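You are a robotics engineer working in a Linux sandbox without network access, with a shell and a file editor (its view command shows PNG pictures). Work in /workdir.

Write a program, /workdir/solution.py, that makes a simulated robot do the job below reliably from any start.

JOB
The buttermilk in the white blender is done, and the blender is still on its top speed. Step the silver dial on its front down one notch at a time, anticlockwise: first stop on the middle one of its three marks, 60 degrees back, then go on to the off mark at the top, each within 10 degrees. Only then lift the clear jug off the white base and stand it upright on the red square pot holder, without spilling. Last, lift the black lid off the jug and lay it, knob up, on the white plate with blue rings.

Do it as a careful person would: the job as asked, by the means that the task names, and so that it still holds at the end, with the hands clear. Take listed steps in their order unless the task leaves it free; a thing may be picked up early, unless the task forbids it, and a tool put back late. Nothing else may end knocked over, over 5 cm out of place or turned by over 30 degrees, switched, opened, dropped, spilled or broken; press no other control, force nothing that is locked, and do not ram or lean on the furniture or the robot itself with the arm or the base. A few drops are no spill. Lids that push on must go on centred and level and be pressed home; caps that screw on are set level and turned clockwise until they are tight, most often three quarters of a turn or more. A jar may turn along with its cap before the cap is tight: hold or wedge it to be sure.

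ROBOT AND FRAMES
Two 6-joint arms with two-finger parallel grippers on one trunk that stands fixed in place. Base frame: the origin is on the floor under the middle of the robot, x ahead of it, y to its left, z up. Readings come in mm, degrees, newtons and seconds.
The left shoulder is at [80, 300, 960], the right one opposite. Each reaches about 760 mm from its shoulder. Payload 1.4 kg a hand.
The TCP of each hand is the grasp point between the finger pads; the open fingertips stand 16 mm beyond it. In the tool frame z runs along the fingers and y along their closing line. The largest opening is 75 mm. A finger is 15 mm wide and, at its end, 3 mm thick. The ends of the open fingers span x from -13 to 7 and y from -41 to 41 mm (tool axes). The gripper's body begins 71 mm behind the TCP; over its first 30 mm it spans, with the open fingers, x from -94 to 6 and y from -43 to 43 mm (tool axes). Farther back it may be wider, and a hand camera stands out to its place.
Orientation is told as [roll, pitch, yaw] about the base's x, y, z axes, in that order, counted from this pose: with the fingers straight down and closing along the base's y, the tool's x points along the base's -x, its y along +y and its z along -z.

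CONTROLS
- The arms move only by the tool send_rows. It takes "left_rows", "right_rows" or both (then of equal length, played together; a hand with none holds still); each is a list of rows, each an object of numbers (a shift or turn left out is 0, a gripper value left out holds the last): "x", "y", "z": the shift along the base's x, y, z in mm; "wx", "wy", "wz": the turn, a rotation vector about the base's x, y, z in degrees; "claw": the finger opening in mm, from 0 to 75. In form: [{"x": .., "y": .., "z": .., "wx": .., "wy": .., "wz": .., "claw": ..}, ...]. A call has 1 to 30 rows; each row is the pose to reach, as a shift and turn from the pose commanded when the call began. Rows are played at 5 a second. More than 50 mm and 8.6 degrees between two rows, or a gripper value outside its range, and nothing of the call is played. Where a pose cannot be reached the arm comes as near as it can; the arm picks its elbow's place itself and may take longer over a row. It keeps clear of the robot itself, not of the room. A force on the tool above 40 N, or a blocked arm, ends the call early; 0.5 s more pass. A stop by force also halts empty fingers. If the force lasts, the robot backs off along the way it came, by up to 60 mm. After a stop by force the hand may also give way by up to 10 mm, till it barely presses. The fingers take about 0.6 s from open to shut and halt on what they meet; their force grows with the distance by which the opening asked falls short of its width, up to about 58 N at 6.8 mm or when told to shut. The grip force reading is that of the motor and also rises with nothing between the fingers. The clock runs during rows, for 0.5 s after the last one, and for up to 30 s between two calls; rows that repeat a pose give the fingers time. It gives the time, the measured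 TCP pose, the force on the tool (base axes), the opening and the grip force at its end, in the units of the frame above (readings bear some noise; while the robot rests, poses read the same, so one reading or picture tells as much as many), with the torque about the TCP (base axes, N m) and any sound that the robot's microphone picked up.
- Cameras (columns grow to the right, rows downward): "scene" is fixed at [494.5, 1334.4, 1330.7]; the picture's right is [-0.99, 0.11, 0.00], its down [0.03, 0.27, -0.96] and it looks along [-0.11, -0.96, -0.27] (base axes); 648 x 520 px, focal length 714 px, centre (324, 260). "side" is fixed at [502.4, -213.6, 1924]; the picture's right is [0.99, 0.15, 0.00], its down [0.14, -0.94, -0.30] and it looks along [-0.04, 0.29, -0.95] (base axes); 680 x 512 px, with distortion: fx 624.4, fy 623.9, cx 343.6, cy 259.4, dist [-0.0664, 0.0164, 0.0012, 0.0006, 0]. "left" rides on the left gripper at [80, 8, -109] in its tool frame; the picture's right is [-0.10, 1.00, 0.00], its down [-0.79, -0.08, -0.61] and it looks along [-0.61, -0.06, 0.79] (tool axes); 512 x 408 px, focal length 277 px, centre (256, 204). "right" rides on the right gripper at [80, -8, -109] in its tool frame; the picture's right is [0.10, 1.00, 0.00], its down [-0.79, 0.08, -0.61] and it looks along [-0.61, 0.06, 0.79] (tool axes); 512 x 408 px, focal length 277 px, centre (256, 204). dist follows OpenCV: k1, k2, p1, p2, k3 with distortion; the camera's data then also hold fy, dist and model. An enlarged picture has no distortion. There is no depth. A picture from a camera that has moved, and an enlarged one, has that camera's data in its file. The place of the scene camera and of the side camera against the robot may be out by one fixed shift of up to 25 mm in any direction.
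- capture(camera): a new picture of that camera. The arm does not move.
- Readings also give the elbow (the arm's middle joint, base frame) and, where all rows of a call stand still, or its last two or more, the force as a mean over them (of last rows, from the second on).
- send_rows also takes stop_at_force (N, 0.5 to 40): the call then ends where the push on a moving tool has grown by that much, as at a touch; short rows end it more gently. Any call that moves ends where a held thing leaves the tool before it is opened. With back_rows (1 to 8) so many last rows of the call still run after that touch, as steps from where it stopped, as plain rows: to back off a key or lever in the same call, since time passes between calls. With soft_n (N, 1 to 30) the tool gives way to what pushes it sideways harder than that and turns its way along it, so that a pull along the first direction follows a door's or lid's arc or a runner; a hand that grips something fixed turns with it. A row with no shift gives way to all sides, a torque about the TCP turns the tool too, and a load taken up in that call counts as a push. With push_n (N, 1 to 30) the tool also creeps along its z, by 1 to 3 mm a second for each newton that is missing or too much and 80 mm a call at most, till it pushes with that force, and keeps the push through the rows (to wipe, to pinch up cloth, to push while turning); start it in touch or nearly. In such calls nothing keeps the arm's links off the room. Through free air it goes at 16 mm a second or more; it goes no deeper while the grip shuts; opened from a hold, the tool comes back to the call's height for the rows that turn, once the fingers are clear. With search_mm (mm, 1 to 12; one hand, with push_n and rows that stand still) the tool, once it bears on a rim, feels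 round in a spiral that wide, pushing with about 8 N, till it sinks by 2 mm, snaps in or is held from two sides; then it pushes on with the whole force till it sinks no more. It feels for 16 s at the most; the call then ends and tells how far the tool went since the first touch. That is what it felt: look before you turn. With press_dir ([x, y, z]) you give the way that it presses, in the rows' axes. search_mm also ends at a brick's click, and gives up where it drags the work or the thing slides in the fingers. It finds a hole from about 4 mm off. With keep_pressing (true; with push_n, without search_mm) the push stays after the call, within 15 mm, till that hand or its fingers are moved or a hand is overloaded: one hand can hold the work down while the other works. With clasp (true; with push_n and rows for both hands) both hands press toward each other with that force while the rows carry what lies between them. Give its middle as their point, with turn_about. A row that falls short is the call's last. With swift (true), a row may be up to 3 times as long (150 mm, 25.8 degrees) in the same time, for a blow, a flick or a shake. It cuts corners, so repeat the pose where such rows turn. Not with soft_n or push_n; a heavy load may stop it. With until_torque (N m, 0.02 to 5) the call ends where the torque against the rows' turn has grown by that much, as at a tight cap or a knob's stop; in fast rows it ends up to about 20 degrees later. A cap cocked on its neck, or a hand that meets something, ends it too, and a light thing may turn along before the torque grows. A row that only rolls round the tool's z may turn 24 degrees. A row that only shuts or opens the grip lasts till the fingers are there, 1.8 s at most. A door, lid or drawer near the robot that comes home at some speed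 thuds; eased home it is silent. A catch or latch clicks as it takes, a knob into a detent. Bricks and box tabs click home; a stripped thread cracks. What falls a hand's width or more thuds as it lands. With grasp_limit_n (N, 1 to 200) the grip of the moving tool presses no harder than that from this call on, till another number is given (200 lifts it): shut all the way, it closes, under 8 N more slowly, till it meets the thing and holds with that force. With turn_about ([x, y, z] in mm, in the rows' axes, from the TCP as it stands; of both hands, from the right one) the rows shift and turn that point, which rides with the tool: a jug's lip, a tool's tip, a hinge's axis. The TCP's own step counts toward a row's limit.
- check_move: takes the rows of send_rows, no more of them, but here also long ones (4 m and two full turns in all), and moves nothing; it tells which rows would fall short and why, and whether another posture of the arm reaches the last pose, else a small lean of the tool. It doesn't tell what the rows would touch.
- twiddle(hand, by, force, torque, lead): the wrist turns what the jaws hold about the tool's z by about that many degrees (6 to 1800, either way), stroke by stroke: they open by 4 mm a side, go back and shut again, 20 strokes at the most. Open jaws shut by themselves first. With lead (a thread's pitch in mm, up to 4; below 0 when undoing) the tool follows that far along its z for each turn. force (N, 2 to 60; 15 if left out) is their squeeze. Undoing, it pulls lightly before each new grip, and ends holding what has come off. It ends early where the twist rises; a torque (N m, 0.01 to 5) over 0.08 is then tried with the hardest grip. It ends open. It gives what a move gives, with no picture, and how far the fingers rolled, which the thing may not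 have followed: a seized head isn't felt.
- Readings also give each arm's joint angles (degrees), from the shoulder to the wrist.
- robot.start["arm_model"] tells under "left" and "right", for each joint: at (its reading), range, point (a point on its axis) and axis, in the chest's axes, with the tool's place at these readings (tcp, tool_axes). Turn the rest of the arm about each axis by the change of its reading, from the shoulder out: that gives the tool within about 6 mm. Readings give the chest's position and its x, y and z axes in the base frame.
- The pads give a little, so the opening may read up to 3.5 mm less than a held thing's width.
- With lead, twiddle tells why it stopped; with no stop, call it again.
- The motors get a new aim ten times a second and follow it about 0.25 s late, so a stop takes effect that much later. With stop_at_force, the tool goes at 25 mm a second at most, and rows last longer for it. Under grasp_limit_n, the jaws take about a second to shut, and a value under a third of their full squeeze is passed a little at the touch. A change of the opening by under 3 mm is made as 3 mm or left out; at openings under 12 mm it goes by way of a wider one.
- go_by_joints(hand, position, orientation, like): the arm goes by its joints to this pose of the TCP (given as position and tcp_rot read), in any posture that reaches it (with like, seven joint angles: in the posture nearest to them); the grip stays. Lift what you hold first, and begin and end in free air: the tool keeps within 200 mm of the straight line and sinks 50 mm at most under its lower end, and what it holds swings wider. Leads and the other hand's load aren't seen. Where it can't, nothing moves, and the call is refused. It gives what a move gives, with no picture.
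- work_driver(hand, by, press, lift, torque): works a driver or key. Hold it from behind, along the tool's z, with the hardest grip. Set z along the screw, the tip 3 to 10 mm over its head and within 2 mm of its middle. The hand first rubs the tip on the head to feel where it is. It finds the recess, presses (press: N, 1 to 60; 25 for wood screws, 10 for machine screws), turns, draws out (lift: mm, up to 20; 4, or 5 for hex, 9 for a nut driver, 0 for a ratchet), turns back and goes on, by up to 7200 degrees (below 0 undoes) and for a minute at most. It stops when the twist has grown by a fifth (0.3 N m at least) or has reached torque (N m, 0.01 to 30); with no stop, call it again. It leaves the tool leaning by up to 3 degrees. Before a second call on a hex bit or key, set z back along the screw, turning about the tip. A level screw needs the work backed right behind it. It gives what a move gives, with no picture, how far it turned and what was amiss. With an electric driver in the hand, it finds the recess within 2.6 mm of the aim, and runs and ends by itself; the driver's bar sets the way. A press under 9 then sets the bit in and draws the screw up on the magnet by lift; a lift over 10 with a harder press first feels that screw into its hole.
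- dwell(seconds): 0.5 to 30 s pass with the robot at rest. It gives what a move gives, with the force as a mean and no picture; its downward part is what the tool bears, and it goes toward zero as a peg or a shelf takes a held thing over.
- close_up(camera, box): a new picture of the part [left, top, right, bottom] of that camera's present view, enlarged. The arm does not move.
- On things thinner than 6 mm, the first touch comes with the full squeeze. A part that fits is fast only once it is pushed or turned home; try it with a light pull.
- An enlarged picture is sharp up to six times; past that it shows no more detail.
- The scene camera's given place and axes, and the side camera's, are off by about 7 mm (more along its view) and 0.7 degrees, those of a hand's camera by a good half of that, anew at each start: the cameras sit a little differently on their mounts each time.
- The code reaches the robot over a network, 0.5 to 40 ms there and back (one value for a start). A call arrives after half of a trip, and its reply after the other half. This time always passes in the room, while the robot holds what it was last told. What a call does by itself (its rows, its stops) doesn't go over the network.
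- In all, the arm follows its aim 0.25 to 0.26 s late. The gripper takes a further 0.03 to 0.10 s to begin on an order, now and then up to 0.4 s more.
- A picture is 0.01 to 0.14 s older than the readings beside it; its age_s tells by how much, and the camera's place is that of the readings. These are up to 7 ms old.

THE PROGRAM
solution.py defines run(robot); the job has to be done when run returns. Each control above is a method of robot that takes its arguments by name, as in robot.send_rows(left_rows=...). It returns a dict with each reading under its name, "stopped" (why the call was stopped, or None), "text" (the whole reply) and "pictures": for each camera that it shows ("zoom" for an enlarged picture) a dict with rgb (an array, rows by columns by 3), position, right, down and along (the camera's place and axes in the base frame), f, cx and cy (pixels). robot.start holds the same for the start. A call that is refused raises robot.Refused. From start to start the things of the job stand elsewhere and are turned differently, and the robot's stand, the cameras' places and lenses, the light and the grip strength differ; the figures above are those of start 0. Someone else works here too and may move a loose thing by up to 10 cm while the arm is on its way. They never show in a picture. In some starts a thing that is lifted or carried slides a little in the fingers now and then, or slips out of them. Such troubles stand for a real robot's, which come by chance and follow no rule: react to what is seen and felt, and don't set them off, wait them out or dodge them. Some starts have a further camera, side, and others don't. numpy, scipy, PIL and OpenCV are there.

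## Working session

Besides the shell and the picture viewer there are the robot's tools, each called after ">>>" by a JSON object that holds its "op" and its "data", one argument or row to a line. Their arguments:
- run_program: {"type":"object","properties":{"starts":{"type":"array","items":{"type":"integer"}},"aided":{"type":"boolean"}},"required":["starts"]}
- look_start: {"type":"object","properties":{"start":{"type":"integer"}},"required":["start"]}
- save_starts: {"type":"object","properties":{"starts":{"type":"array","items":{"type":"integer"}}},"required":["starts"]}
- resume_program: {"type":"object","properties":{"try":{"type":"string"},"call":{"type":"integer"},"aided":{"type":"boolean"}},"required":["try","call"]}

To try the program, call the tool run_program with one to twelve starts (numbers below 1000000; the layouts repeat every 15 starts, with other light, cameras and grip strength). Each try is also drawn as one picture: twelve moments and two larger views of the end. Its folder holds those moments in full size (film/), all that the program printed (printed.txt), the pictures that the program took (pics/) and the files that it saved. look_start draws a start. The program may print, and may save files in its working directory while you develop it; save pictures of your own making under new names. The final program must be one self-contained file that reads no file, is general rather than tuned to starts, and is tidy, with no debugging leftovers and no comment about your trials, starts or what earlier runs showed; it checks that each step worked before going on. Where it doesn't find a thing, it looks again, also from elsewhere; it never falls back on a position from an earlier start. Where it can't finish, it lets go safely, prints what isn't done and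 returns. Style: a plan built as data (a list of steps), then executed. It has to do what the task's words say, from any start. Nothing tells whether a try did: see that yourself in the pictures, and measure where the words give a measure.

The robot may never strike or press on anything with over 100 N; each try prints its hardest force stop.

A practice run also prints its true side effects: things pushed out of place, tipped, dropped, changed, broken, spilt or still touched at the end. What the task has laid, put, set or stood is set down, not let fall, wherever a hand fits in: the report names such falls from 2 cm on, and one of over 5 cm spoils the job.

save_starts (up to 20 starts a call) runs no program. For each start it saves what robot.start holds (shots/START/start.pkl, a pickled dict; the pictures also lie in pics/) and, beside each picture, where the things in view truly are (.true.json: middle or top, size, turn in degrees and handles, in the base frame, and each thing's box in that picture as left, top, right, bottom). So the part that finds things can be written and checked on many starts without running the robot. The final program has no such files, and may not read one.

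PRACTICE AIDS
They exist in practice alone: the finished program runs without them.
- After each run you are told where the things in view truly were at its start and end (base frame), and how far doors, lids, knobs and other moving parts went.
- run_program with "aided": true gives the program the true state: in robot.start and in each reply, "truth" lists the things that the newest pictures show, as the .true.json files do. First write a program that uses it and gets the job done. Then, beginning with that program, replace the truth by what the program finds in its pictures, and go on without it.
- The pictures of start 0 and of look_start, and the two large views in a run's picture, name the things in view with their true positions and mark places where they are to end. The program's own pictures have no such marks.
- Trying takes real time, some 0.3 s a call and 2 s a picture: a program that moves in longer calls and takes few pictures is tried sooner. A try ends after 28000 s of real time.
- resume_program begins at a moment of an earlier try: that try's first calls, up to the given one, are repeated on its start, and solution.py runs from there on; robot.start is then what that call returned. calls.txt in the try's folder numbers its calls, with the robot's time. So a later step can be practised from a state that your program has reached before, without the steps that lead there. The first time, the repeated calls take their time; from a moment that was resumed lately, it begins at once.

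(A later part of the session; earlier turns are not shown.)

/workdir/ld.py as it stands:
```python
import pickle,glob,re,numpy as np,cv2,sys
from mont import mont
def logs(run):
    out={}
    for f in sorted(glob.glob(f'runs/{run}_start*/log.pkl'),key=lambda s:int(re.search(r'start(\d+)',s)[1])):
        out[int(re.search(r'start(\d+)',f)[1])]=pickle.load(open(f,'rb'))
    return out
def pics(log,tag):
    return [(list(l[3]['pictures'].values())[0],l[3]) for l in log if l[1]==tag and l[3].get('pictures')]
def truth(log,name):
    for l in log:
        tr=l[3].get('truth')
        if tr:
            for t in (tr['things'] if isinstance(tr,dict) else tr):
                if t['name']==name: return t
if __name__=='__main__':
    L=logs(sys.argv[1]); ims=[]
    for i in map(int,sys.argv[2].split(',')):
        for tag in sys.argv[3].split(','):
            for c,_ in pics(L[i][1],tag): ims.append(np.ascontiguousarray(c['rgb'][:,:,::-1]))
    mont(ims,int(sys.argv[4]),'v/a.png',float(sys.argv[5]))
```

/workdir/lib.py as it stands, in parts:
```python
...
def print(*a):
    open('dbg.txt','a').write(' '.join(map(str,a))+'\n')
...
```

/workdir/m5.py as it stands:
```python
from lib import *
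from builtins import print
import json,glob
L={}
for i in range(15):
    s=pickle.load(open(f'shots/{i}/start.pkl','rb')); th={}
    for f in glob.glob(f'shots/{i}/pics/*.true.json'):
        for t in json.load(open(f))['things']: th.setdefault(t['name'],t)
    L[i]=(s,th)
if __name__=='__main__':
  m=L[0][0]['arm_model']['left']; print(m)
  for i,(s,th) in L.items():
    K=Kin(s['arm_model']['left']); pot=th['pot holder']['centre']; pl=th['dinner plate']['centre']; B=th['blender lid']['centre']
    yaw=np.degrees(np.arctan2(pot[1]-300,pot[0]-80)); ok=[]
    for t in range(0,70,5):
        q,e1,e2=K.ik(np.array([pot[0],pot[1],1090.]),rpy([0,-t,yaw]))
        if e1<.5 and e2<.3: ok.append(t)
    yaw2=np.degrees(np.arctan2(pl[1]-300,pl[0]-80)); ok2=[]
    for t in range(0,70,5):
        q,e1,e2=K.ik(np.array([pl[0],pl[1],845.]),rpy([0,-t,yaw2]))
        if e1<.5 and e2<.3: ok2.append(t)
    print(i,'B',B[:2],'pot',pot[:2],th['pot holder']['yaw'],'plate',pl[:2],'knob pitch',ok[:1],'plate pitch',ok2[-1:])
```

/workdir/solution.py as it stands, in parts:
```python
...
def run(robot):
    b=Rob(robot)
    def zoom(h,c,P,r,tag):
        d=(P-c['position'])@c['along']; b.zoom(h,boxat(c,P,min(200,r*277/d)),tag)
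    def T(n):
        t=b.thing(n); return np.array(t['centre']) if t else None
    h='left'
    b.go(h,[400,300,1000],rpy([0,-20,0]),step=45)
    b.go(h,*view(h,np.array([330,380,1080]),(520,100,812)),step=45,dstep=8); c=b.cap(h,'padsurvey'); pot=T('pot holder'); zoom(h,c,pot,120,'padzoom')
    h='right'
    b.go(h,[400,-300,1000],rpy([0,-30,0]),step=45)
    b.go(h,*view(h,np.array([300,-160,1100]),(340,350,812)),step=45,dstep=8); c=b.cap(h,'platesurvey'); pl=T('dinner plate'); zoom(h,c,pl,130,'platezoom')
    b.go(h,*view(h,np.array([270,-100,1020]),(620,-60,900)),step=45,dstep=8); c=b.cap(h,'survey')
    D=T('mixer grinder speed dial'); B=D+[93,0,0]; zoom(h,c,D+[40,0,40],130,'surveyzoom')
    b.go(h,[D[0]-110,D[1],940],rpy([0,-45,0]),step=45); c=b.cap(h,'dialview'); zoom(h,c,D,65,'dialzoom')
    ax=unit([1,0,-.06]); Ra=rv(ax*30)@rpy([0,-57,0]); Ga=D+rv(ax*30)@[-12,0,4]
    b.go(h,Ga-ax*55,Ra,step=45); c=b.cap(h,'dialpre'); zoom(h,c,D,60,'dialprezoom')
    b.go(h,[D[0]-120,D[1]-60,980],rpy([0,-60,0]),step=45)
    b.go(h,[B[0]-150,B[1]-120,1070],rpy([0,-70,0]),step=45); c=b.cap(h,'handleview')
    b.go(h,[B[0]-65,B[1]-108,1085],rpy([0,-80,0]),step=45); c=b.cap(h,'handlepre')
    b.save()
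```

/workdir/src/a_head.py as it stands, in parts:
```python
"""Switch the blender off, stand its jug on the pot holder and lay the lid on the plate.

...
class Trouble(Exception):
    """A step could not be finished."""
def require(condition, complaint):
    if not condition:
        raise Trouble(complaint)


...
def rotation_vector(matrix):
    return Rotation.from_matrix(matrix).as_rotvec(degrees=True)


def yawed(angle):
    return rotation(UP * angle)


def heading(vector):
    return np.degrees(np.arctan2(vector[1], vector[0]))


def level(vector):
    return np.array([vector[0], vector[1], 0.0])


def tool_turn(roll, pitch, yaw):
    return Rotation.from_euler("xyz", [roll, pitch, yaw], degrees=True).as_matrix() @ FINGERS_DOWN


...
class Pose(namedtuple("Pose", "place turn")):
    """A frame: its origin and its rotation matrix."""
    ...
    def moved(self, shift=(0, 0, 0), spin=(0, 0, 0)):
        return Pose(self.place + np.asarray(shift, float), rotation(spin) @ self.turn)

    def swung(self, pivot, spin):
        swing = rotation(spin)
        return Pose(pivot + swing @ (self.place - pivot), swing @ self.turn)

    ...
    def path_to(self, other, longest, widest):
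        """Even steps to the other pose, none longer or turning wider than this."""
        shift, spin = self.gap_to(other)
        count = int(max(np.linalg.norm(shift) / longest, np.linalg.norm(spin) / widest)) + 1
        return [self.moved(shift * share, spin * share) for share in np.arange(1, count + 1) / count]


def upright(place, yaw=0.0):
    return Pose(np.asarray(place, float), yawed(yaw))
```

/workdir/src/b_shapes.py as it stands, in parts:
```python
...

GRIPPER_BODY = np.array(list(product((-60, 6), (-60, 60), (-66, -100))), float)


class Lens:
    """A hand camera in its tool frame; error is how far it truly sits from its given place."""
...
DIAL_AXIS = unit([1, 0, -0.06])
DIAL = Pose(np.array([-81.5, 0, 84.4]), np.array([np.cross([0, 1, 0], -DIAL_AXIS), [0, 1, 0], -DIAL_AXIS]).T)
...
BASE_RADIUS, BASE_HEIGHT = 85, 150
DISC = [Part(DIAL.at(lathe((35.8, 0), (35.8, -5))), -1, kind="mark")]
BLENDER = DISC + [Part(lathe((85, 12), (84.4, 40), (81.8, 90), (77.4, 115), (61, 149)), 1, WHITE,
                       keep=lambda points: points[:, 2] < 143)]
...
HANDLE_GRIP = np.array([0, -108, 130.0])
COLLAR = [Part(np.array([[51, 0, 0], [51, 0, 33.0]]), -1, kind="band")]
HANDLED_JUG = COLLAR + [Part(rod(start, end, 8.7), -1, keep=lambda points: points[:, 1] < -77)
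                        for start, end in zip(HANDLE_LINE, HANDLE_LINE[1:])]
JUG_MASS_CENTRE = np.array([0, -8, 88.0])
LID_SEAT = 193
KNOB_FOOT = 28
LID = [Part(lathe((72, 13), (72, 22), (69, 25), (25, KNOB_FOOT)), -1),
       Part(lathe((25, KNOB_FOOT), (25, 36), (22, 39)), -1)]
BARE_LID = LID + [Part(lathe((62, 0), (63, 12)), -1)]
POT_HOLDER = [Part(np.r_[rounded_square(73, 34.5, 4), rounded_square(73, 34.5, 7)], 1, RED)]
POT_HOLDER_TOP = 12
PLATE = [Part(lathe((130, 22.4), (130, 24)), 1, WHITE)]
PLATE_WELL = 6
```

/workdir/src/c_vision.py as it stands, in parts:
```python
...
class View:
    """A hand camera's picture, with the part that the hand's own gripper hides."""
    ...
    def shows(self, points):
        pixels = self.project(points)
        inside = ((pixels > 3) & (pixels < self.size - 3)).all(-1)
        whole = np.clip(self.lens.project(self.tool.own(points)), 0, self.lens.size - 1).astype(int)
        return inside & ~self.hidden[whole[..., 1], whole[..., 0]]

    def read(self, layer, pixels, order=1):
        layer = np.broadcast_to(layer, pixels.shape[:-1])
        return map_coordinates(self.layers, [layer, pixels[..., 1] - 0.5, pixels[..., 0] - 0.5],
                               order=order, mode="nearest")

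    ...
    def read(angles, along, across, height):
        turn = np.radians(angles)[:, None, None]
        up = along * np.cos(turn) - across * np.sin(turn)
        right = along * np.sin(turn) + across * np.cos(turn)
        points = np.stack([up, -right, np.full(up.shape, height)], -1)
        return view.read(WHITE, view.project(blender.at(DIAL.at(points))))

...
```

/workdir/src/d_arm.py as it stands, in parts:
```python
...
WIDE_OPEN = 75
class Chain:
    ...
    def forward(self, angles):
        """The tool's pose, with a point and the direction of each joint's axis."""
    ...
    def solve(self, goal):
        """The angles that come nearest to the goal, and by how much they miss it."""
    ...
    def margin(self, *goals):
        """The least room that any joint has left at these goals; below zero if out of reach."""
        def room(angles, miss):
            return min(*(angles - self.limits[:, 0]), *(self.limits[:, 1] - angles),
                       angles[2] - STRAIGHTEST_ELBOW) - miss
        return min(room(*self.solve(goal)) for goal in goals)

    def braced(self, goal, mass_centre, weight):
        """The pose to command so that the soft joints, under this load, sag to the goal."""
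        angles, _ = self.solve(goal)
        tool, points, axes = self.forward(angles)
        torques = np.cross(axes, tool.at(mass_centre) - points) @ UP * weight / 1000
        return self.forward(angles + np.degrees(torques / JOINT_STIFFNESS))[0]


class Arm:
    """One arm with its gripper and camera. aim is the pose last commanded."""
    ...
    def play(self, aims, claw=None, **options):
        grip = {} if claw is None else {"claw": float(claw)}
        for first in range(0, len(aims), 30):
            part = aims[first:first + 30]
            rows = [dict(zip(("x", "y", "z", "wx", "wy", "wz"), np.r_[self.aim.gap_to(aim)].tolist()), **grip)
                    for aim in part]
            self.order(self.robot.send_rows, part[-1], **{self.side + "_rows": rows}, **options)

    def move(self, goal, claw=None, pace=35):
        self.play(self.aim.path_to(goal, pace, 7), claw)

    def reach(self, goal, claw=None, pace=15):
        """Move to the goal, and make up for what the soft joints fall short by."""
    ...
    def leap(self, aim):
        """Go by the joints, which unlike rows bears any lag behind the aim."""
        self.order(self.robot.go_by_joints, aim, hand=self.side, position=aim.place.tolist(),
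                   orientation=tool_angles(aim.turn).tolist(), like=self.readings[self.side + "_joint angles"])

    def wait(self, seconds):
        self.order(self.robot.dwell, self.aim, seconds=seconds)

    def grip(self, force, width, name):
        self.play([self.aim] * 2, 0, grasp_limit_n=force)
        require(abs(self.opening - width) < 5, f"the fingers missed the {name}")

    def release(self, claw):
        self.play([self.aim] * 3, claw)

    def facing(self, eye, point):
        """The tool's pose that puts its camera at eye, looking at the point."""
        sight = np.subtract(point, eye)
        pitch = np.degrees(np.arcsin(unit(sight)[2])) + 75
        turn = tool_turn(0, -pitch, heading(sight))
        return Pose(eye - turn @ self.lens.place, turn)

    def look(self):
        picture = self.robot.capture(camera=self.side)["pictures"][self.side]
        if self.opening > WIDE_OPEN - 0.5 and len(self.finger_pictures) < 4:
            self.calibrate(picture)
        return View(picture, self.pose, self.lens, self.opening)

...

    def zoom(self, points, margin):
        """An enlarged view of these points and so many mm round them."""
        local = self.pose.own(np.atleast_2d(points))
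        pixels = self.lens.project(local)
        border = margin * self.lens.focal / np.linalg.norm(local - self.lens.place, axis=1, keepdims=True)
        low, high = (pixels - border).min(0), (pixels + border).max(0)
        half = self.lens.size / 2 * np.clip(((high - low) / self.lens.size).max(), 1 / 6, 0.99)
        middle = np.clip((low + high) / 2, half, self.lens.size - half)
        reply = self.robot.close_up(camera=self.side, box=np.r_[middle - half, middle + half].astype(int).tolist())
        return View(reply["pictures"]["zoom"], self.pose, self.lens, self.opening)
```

```bash
cd /workdir && cat > m15.py <<'E'
from dv import *
from m5 import L
exec(open('src/d_arm.py').read())
np.set_printoptions(suppress=True,linewidth=200,precision=0)
s=L[0][0]; A={h:Arm(None,dict(s),h) for h in ('left','right')}
for z in (1000,1050,1100):
  for x in (200,240,280,330):
    row=[]
    for y in (340,380,420,460,500):
        m=[]
        for pad in ((472,119),(620,142),(530,21),(480,150)):
            eye=np.array([x,y,z],float); p=A['left'].facing(eye,(*pad,930)); m.append(A['left'].chain.margin(p))
        row.append(f'{min(m):5.0f}/{np.hypot(x-480,y-150):3.0f}')
    print(z,x,*row)
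p=A['left'].facing(np.array([240,420,1000.]),(520,100,930)); print(p.place,A['left'].chain.solve(p)); print(A['left'].chain.forward(A['left'].chain.solve(p)[0])[1])
E
python3 m15.py
```

```text
1000 200    31/338    24/362     6/389   -51/418   -88/448
1000 240    35/306    26/332    16/361   -25/392   -71/424
1000 280    35/276    26/305    21/336    -6/369   -65/403
1000 330    33/242    26/275    20/309    -5/344   -74/381
1050 200    40/338    24/362     3/389   -77/418  -132/448
1050 240    43/306    30/332    11/361   -39/392  -114/424
1050 280    42/276    32/305    14/336   -21/369  -107/403
1050 330    39/242    28/275    13/309   -22/344  -111/381
1100 200    29/338    15/362   -13/389  -105/418  -221/448
1100 240    30/306    19/332     3/361   -68/392  -173/424
1100 280    29/276    20/305     5/336   -52/369  -154/403
1100 330    24/242    15/275     4/309   -59/344  -175/381
[ 321.  315. 1027.] (array([-34., -19., 123.,  59.,  25., -72.]), np.float64(0.016633399251798235))
[[  60.  300.  919.]
 [  77.  311.  960.]
 [   6.  264. 1210.]
 [ 216.  404. 1207.]
 [ 265.  436. 1147.]
 [ 255.  391. 1121.]]
```

```bash
cd /workdir && cat > src/e_job.py <<'E'
# ---------------------------------------------------------------- finding and watching

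COUNTER = 800
SURE = 0.7

# A thing on the counter, the hand that looks for it, and its lookouts as (eye, point looked at).
Landmark = namedtuple("Landmark", "name shape yaws sway side lookouts")
THE_BLENDER = Landmark("blender", BLENDER, (0,), (3, 3, 10), "right", [
    ((270, -100, 1020), (620, -60, 900)), ((280, -250, 1060), (660, -120, 900)), ((280, -10, 1060), (660, 0, 900))])
THE_POT_HOLDER = Landmark("pot holder", POT_HOLDER, (0, 30, 60), (3, 3, 20), "left", [
    ((220, 380, 1040), (520, 100, 900)), ((240, 340, 1130), (520, -30, 850)), ((240, 380, 1130), (540, 260, 850))])
THE_PLATE = Landmark("plate", PLATE, (0,), (3, 3, 0), "right", [
    ((300, -160, 1100), (340, 350, 880)), ((280, -130, 1160), (440, 400, 850)), ((300, -130, 1160), (270, 400, 850))])


def scan(view, landmark):
    """The best fit of the landmark on all the counter that this view shows."""
    cells = np.array(list(product(range(250, 850, 100), range(-400, 601, 100), [COUNTER])), float)
    guesses = [upright(cell, yaw) for cell in cells[view.shows(cells + 30 * UP)] for yaw in landmark.yaws]
    return locate(view, landmark.shape, guesses, (56, 56, 48), landmark.sway, 8)


def sight(view, name, shape, guess, spread, sway, step=4):
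    sighting = locate(view, shape, [guess], spread, sway, step)
    require(sighting.support > 0.5, f"the {name} is not where it was expected")
    return sighting.pose


class Watch:
    """A hand that has searched for a landmark and keeps its camera on it."""

    def __init__(self, arm, landmark):
        self.arm, self.landmark = arm, landmark
        for eye, point in landmark.lookouts:
            self.eye = np.array(eye, float)
            arm.move(arm.facing(self.eye, point), WIDE_OPEN)
            self.view = arm.look()
            self.pose, support = scan(self.view, landmark)
            if support > SURE:
                return
        raise Trouble(f"the {landmark.name} is nowhere to be seen")

    def face(self):
        """Turn to the landmark, so that what comes down on it shows between the fingers."""
        self.arm.leap(self.arm.facing(self.eye, self.pose.place + 110 * UP))
        self.arm.wait(0.5)

    def glance(self, *others):
        """See the landmark anew, with these other places in view, and follow it if it was moved."""
        landmark = self.landmark
        for _ in range(3):
            self.view = self.arm.zoom([self.pose.at(landmark.shape[0].points), *others], 35)
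            pose, support = locate(self.view, landmark.shape, [self.pose], (16, 16, 16), (1, 1, landmark.sway[2]), 4)
            if support > SURE:
                self.pose = pose
                return
            pose, support = scan(self.arm.look(), landmark)
            require(support > SURE, f"the {landmark.name} is out of sight")
            self.pose = pose
            self.face()
        raise Trouble(f"the {landmark.name} does not show plainly")

    def spot(self, cargo, place, spread):
        """Where the foot of the cargo is, which is expected near this place."""
        guess = Pose(place, self.pose.turn)
        self.glance(guess.at([(x, y, z) for x, y, z in product((-50, 50), (-50, 50), (0, 35))]))
        return sight(self.view, cargo.name, cargo.shape, guess, [spread] * 3, (3, 3, 0)).place


# ---------------------------------------------------------------- carrying

# weight: N. pace: the longest step of a carry. seat: the foot's height over the counter at the
# end. heights: where the way down pauses for a look. touch: the lag that tells it has landed.
Cargo = namedtuple("Cargo", "name shape weight mass_centre force width claw pace seat heights touch")
THE_JUG = Cargo("jug", COLLAR, 9.0, JUG_MASS_CENTRE, 200, 16, 46, 30, POT_HOLDER_TOP, (100, 35), 16)
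THE_LID = Cargo("lid", BARE_LID, 1.0, 20 * UP, 30, 50, WIDE_OPEN, 50, PLATE_WELL, (65, 30), 8)
LIFT = 45


class Carry:
    """A thing in a hand. Places are those of its foot; swing is its yaw since it was gripped."""

    def __init__(self, arm, cargo, pose):
        arm.grip(cargo.force, cargo.width, cargo.name)
        self.arm, self.cargo = arm, cargo
        self.grasp = arm.pose
        self.foot = self.grasp.own(pose.place)
        self.mass_centre = self.grasp.own(pose.at(cargo.mass_centre))
        self.origin = pose.place
        self.aim = upright(pose.place)
        self.trail = 0.0

    @property
    def place(self):
        return self.arm.pose.at(self.foot)

    @property
    def held(self):
        return abs(self.arm.opening - self.cargo.width) < 5

    def tool_for(self, pose):
        return Pose(pose.at(self.grasp.place - self.origin), pose.turn @ self.grasp.turn)

    def bear(self, aim, share=1.0):
        self.arm.leap(self.arm.chain.braced(self.tool_for(aim), self.mass_centre, share * self.cargo.weight))
        self.aim = aim
        require(self.held, f"the {self.cargo.name} slipped out of the fingers")

    def shift(self, by, swing=None):
        goal = Pose(self.aim.place + by, self.aim.turn if swing is None else yawed(swing))
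        for aim in self.aim.path_to(goal, self.cargo.pace, 8):
            self.bear(aim)

    def take_weight(self):
        for share in (0.45, 0.9):
            self.bear(self.aim, share)

    def rise(self):
        """Go up till the foot is clear of where the thing stood."""
        for _ in range(8):
            short = self.origin[2] + LIFT - self.place[2]
            if short < 4:
                return
            self.shift(UP * short)
        raise Trouble(f"the {self.cargo.name} does not come up")

    def hover(self, place):
        """Come down to this place, and note how far the hand trails its aim on the way down."""
        drop = self.place[2] - place[2]
        self.shift(place - self.place)
        if drop > 25:
            self.trail = self.place[2] - self.aim.place[2]

    def land(self):
        for _ in range(16):
            self.shift(-UP * self.cargo.touch * 0.6)
            if self.place[2] - self.aim.place[2] > self.trail + self.cargo.touch:
                return
        raise Trouble(f"the {self.cargo.name} meets nothing to stand on")

    def let_go(self):
        rest = Pose(self.place, self.aim.turn)
        for share in (0.5, 0.0):
            self.bear(rest, share)
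        self.arm.release(self.cargo.claw)
        self.arm.back_off()
        return rest

    def put_back(self):
        self.rise()
        self.shift(level(self.origin - self.place), 0)
        self.hover(self.origin + 15 * UP)
        self.land()
        self.let_go()


# ---------------------------------------------------------------- the job

DIAL_TOLERANCE = 5
ON_TARGET = 18


class Job:
    """The steps. Each hand keeps what it has found in its own readings' terms."""

    def __init__(self, robot):
        readings = dict(robot.start)
        self.arms = {side: Arm(robot, readings, side) for side in ("left", "right")}
        self.left, self.right = self.arms.values()
        self.blender = self.jug = self.lid = self.watch = self.carry = None
        self.skew = np.zeros(3)  # a place as the carrying hand reads it, less as the watching hand does

    def rest(self):
        for arm in self.arms.values():
            arm.move(Pose(np.array([340, np.sign(arm.shoulder[1]) * 320, 1110]), tool_turn(0, -30, 0)), WIDE_OPEN)

    def find_blender(self):
        if self.blender is None:
            self.blender = Watch(self.right, THE_BLENDER).pose
            self.jug = Pose(self.blender.at(BASE_HEIGHT * UP), self.blender.turn)

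    def find(self, landmark):
        self.watch = Watch(self.arms[landmark.side], landmark)
        self.watch.face()

    def read_dial(self):
        view = self.right.zoom([self.blender.at(DIAL.place)], 62)
        self.blender = sight(view, "dial", DISC, self.blender, (24, 24, 24), (0, 0, 0))
        angle, clarity = dial_angle(view, self.blender)
        require(clarity > 2, "the dial cannot be read")
        return angle

    def dial_grasp(self, roll, distance=0):
        tool = Pose(self.blender.at(DIAL.at((4, 0, 21 + distance))), self.blender.turn @ tool_turn(0, -57, 0))
        return tool.swung(self.blender.at(DIAL.place), self.blender.turn @ DIAL_AXIS * roll)

    def turn_dial(self, mark):
        arm = self.right
        arm.move(self.dial_grasp(0, 75), 55)
        excess = np.clip(self.read_dial() - mark, -65, 65)
        if abs(excess) <= DIAL_TOLERANCE:
            return
        arm.reach(self.dial_grasp(excess / 2, 45))
        self.read_dial()
        arm.reach(self.dial_grasp(excess / 2), pace=10)
        arm.grip(25, 33, "dial")
        centre, axis = self.blender.at(DIAL.place), self.blender.turn @ DIAL_AXIS
        arm.play([arm.aim.swung(centre, -axis * angle) for angle in np.linspace(0, excess, 14)[1:]])
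        arm.release(55)
        arm.move(arm.aim.moved(-55 * axis), pace=15)

    def check_dial(self, mark):
        self.right.wait(2)
        require(abs(self.read_dial() - mark) <= DIAL_TOLERANCE, "the dial is off its mark")

    def handle_grasp(self, pitch, distance=0):
        turn = self.jug.turn @ tool_turn(0, -pitch, 0)
        return Pose(self.jug.at(HANDLE_GRIP + (10 - distance, 0, 0)), turn)

    def take_jug(self):
        arm = self.right
        arm.move(Pose(self.jug.at((-150, -120, 120)), self.jug.turn @ tool_turn(0, -70, 0)), THE_JUG.claw)
        self.jug = sight(arm.look(), "jug", HANDLED_JUG, self.jug, (28, 28, 28), (2, 2, 10))
        pitch = max((80, 85, 90), key=lambda pitch: min(5, arm.chain.margin(self.handle_grasp(pitch).moved(60 * UP))))
        arm.reach(self.handle_grasp(pitch, 70))
        self.jug = sight(arm.look(), "jug", HANDLED_JUG, self.jug, (3, 14, 14), (1, 0.5, 1), 3)
        arm.reach(self.handle_grasp(pitch))
        self.carry = Carry(arm, THE_JUG, self.jug)
        seen = scan(self.watch.view, THE_BLENDER)
        self.skew = self.jug.place - seen.pose.at(BASE_HEIGHT * UP) if seen.support > SURE else np.zeros(3)
        self.skew[2] = self.jug.place[2] - BASE_HEIGHT - self.watch.pose.place[2]

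    def knob_grasp(self, pitch, back=0, up=0):
        yaw = heading(self.lid.place - self.left.shoulder)
        turn = self.lid.turn @ tool_turn(0, -pitch, yaw)
        corner = self.lid.at(yawed(yaw) @ (-back, 0, KNOB_FOOT + 1.5 + up))
        return Pose(corner - turn @ FINGER_CORNER, turn)

    def take_lid(self):
        arm = self.left
        pitch = max((45, 50, 55), key=lambda pitch: min(3, arm.chain.margin(self.knob_grasp(pitch, up=55))))
        arm.move(self.knob_grasp(pitch, 90, 75), WIDE_OPEN)
        self.lid = sight(arm.look(), "lid", LID, self.lid, (32, 32, 32), (3, 3, 0))
        arm.reach(self.knob_grasp(pitch, 30, 22))
        self.lid = sight(arm.look(), "lid", LID, self.lid, (12, 12, 12), (2, 2, 0), 3)
        arm.reach(self.knob_grasp(pitch, 0, 8))
        self.lid = sight(arm.look(), "lid", LID, self.lid, (6, 6, 6), (1, 1, 0), 2)
        arm.reach(self.knob_grasp(pitch), pace=5)
        self.carry = Carry(arm, THE_LID, self.lid)
        self.skew = UP * (self.lid.place[2] - LID_SEAT - POT_HOLDER_TOP - self.watch.pose.place[2])

    def lift(self):
        self.carry.take_weight()
        self.carry.rise()

    def goal(self):
        return self.watch.pose.place + self.carry.cargo.seat * UP + self.skew

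    def best_swing(self, goal):
        """The swing that leaves most room to the joints, and between the hand and the blender."""
        carry = self.carry
        natural = heading(goal - carry.arm.shoulder) - heading(carry.origin - carry.arm.shoulder)

        def merit(swing):
            tool = carry.tool_for(upright(goal, swing))
            joints = carry.arm.chain.margin(tool, tool.moved(-60 * tool.turn[:, 2]),
                                            tool.moved(UP * (carry.place[2] - goal[2])))
            gap = np.inf
            if carry.arm is self.right:
                gap = np.linalg.norm((tool.at(HAND_CORNERS) - self.blender.place)[:, :2], axis=1).min() - BASE_RADIUS
            return min(joints, (gap - 25) / 3, 12) - abs(swing - natural) / 15
        return max(range(-60, 81, 10), key=merit)

    def set_down(self):
        carry, watch, cargo = self.carry, self.watch, self.carry.cargo
        heights, landed = list(cargo.heights), False
        watch.glance()
        for _ in range(12):
            miss = level(self.goal() - carry.place)
            if np.linalg.norm(miss) > 45:
                if not heights or landed or len(heights) < len(cargo.heights):
                    carry.rise()
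                carry.shift(miss, self.best_swing(self.goal()))
                heights, landed = list(cargo.heights), False
                watch.glance()
                continue
            if landed:
                if np.linalg.norm(self.goal() - carry.place) < ON_TARGET:
                    return
                carry.shift(UP * (cargo.heights[-1] + cargo.touch))
                landed = False
            elif heights or np.linalg.norm(miss) > 6:
                carry.hover(self.goal() + UP * (heights.pop(0) if heights else cargo.heights[-1]))
            else:
                carry.shift(miss)
                carry.land()
                landed = True
            carry.arm.wait(0.5)
            self.skew = carry.place - watch.spot(cargo, carry.place - self.skew, 36)
        raise Trouble(f"the {cargo.name} does not come to rest on the {watch.landmark.name}")

    def let_go(self):
        carry, cargo = self.carry, self.carry.cargo
        rest = carry.let_go()
        self.carry = None
        if cargo is THE_JUG:
            self.jug = Pose(rest.place, rest.turn @ self.jug.turn)
        else:
            self.lid = upright(rest.place)
        seen = self.watch.spot(cargo, rest.place - self.skew, 20)
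        if cargo is THE_JUG:
            self.lid = upright(seen + LID_SEAT * UP)
        miss = seen - self.watch.pose.place - cargo.seat * UP
        require(np.linalg.norm(miss) < ON_TARGET, f"the {cargo.name} is not squarely on the {self.watch.landmark.name}")

    def recover(self):
        """Put back what is in a hand, and draw both hands away."""
        carry, self.carry = self.carry, None
        if carry is not None and carry.held:
            carry.put_back()
        for arm in self.arms.values():
            arm.release(min(WIDE_OPEN, arm.opening + 25))
            arm.back_off()
        self.rest()
        self.blender = None


PLAN = [
    ("raise the hands", [(Job.rest,)]),
    ("turn the dial to its middle mark", [(Job.find_blender,), (Job.turn_dial, 60), (Job.check_dial, 60)]),
    ("turn the dial to the off mark", [(Job.find_blender,), (Job.turn_dial, 0), (Job.check_dial, 0)]),
    ("stand the jug on the pot holder", [(Job.find_blender,), (Job.find, THE_POT_HOLDER), (Job.take_jug,),
                                         (Job.lift,), (Job.set_down,), (Job.let_go,)]),
    ("lay the lid on the plate", [(Job.find, THE_PLATE), (Job.take_lid,),
                                  (Job.lift,), (Job.set_down,), (Job.let_go,)]),
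    ("take the hands clear", [(Job.rest,)]),
]
ATTEMPTS = 3


def accomplish(job, steps):
    for _ in range(ATTEMPTS):
        try:
            for step, *arguments in steps:
                step(job, *arguments)
            return True
        except Trouble as trouble:
            print(f"Trouble: {trouble}.")
        try:
            job.recover()
        except Trouble as trouble:
            print(f"Trouble while drawing back: {trouble}.")
    return False


def run(robot):
    job = Job(robot)
    for index, (_, steps) in enumerate(PLAN):
        if not accomplish(job, steps):
            print("Not done: " + "; ".join(goal for goal, _ in PLAN[index:]) + ".")
            return
    print("Done.")
E
python3 - <<'E'
s=open('src/d_arm.py').read()
s=s.replace('''    def facing(self''','''    def back_off(self):
        self.move(self.aim.moved(-65 * self.aim.turn[:, 2]), pace=15)

    def facing(self''')
s=s.replace('''    def zoom(self, points, margin):
        """An enlarged view of these points and so many mm round them."""
        local = self.pose.own(np.atleast_2d(points))''','''    def zoom(self, points, margin):
        """An enlarged view of these points and so many mm round them."""
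        local = self.pose.own(np.vstack(points))''')
open('src/d_arm.py','w').write(s)
s=open('src/b_shapes.py').read()
s=s.replace('''GRIPPER_BODY = np.array(list(product((-60, 6), (-60, 60), (-66, -100))), float)
''','''GRIPPER_BODY = np.array(list(product((-60, 6), (-60, 60), (-66, -100))), float)
HAND_CORNERS = np.array([(0, -27, 16), (0, 27, 16), (0, -45, -70), (0, 45, -70), (95, -30, -110), (95, 15, -110)])
FINGER_CORNER = np.array([6.5, 0, 16])
''')
open('src/b_shapes.py','w').write(s)
E
cat > src/z_dev.py <<'E'
# ---------------------------------------------------------------- dev only
import pickle, traceback, time, builtins, os
np.set_printoptions(suppress=True, precision=1, linewidth=220)
_LOG, _FITS, _STATE = [], [], {}
def dbg(*a): open('dbg.txt', 'a').write(' '.join(map(str, a)) + '\n')
def print(*a): builtins.print(*a); dbg('PRINT', *a)
class _Spy:
    def __init__(s, r): s.r = r; s.start = r.start; s.Refused = r.Refused; s.last = dict(r.start)
    def __getattr__(s, name):
        def call(**kw):
            r = getattr(s.r, name)(**kw); s.last.update(r); _LOG.append((name, _STATE.get('step', ''), kw, dict(r)))
            h = kw.get('hand') or kw.get('camera') or ('left' if 'left_rows' in kw else 'right' if 'right_rows' in kw else None)
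            L = s.last; line = f"[{len(_LOG)}] t={L['clock']} {name} {h or ''}"
            if h in ('left', 'right') and 'camera' not in kw:
                line += f" p={L[h+'_position']} r={L[h+'_tcp_rot']} F={L[h+'_wrist_force']} w={L[h+'_grip_width']} g={L[h+'_finger_force']} q={np.array(L[h+'_joint angles'])[[0,1,3,4,5,6]]}"
                c = _STATE['job'].carry if 'job' in _STATE else None
                if c is not None and c.arm.side == h: line += f" foot={Pose(np.array(L[h+'_position']), tool_turn(*L[h+'_tcp_rot'])).at(c.foot)}"
            line += ' '.join([''] + [l for l in r['text'].split('\n') if 'heard' in l.lower()]) + (f" STOPPED {r['stopped']}" if r['stopped'] else '')
            dbg(line)
            tr = r.get('truth')
            if tr and 'camera' in kw:
                for t in (tr['things'] if isinstance(tr, dict) else tr):
                    if t['name'] in ('blender jug', 'blender lid', 'pot holder', 'dinner plate', 'mixer grinder speed dial'):
                        dbg('      TRUE', t['name'], t['centre'], 'tilt', t.get('tilt'), 'z', t.get('foot_top_z'), t.get('now', ''))
            return r
        return call
_NAMES = {id(v): k for k, v in list(globals().items()) if isinstance(v, list) and v and isinstance(v[0], Part)}
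_locate, _view_init, _dial_angle = locate, View.__init__, dial_angle
def _vi(self, picture, tool, lens, opening):
    _view_init(self, picture, tool, lens, opening); self.rgb = picture['rgb']; self.call = len(_LOG); self.opening = opening
View.__init__ = _vi
def locate(view, shape, guesses, spread, sway, step=5.0):
    t = time.time(); s = _locate(view, shape, guesses, spread, sway, step); name = _NAMES.get(id(shape), 'TIPS')
    if s.pose is not None:
        d = s.pose.place - guesses[0].place if len(guesses) == 1 else ''
        dbg(f"    fit {name} {s.support:.2f} at {s.pose.place} moved {d} rot {rotation_vector(s.pose.turn) if name != 'TIPS' else -guesses[0].own(s.pose.place)} {time.time()-t:.1f}s")
        _FITS.append(dict(call=view.call, name=name, pose=tuple(s.pose), support=s.support, guesses=[tuple(g) for g in guesses], spread=spread, sway=sway, step=step, error=view.lens.error.copy(), tool=tuple(view.tool), opening=view.opening, stage=_STATE.get('step')))
    return s
def dial_angle(view, blender):
    a = _dial_angle(view, blender); dbg('    dial', np.array(a)); return a
def _traced(f):
    def g(job, *a):
        _STATE.update(step=f.__name__, job=job); dbg('==', f.__name__, *[getattr(x, 'name', x) for x in a]); return f(job, *a)
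    return g
PLAN = [(goal, [(_traced(s[0]), *s[1:]) for s in steps]) for goal, steps in PLAN]
Job.recover = _traced(Job.recover)
_run = run
def run(robot):
    spy = _Spy(robot)
    try: _run(spy)
    except Exception: print(traceback.format_exc())
    pickle.dump((dict(robot.start), _LOG), open('log.pkl', 'wb')); pickle.dump(_FITS, open('fits.pkl', 'wb'))
E
cat > build.sh <<'E'
#!/bin/bash
# ./build.sh [dev]
cd /workdir
python3 - "$1" <<'P'
import glob,sys
files=sorted(glob.glob('src/[a-y]*.py'))+(['src/z_dev.py'] if sys.argv[1]=='dev' else [])
open('solution.py','w').write('\n\n\n'.join(open(f).read().strip('\n') for f in files)+'\n')
P
python3 -c "import solution" && wc -l solution.py
E
chmod +x build.sh; ./build.sh dev
```

```text
933 solution.py
```

>>> {"op": "run_program", "data": {
  "starts": [10],
  "aided": true
}}

```text
start 10: the program ran to its end; ended at 239 s after 208 calls; force stops 0; side effects: mixer jug tipped; spilled 138 ml or g; something was spilt; picture: runs/015_start10/film.png
truly, at the start (base frame, mm): mixer grinder speed dial middle [577.0, -60.0, 885.0], turned to 120.0 degrees (shut 0.0, open 120.0); blender jug middle [670.0, -85.0, 1053.0], turned -90.0 degrees; pot holder middle [521.0, 151.0, 806.0], turned 91.0 degrees; blender lid middle [670.0, -60.0, 1162.0], turned -90.0 degrees; dinner plate middle [319.0, 403.0, 812.0], turned -177.0 degrees; tongs middle [515.0, 425.0, 815.0], turned -87.0 degrees; chilli middle [450.0, -100.0, 810.0], turned -80.0 degrees; chilli middle [485.0, -100.0, 810.0], turned -88.0 degrees; chilli middle [520.0, -100.0, 810.0], turned -96.0 degrees; oil spoon middle [565.0, 500.0, 807.0], turned 82.0 degrees; dish cloth middle [303.0, -3.0, 801.0], its own corners [[224.0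, 82.0, 801.0], [219.0, -77.0, 801.0], [378.0, -84.0, 801.0], [383.0, 75.0, 801.0]], 100% lying open; lid middle [722.0, 437.0, 940.0], turned -72.0 degrees; wooden spatula middle [687.0, 506.0, 869.0], turned -178.0 degrees; mixer grinder middle [670.0, -60.0, 875.0], turned -90.0 degrees; kitchen scale tare button middle [694.0, 90.0, 819.0], slid to -0.0 (shut 0.0, open 2.0); steel oil bowl middle [688.0, 534.0, 831.0], turned -90.0 degrees
truly, at the end (base frame, mm): mixer grinder speed dial middle [577.0, -60.0, 885.0], turned to 0.0 degrees (shut 0.0, open 120.0); blender jug middle [890.0, 49.0, 866.0], turned -10.0 degrees; pot holder middle [521.0, 151.0, 806.0], turned 91.0 degrees; blender lid middle [927.0, 193.0, 853.0], turned -28.0 degrees; dinner plate middle [319.0, 403.0, 812.0], turned -177.0 degrees; tongs middle [515.0, 425.0, 815.0], turned -87.0 degrees; chilli middle [450.0, -100.0, 810.0], turned -80.0 degrees; chilli middle [485.0, -100.0, 810.0], turned -88.0 degrees; chilli middle [520.0, -100.0, 810.0], turned -96.0 degrees; oil spoon middle [565.0, 500.0, 807.0], turned 82.0 degrees; lid middle [722.0, 437.0, 940.0], turned -72.0 degrees; dish cloth middle [303.0, -3.0, 801.0], its own corners [[224.0, 82.0, 801.0], [219.0, -77.0, 801.0], [378.0, -84.0, 801.0], [383.0, 75.0, 801.0]], 100% lying open
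truly, parts that move: mixer grinder speed dial turns from 0 (shut) to 120 (open) degrees: 120 at the start, 0 to 120 on the way, 0 at the end; kitchen scale tare button slides from 0 (shut) to 2 (open) mm: -0 at the start, -0 to -0 on the way, -0 at the end; mixer grinder drive turns from 0 (shut) to 180 (open) degrees: 113010 at the start, 113010 to 113010 on the way, 113010 at the end
Trouble: the pot holder is out of sight.
Trouble: the pot holder is out of sight.
Trouble: the jug slipped out of the fingers.
Not done: stand the jug on the pot holder; lay the lid on the plate; take the hands clear.
```

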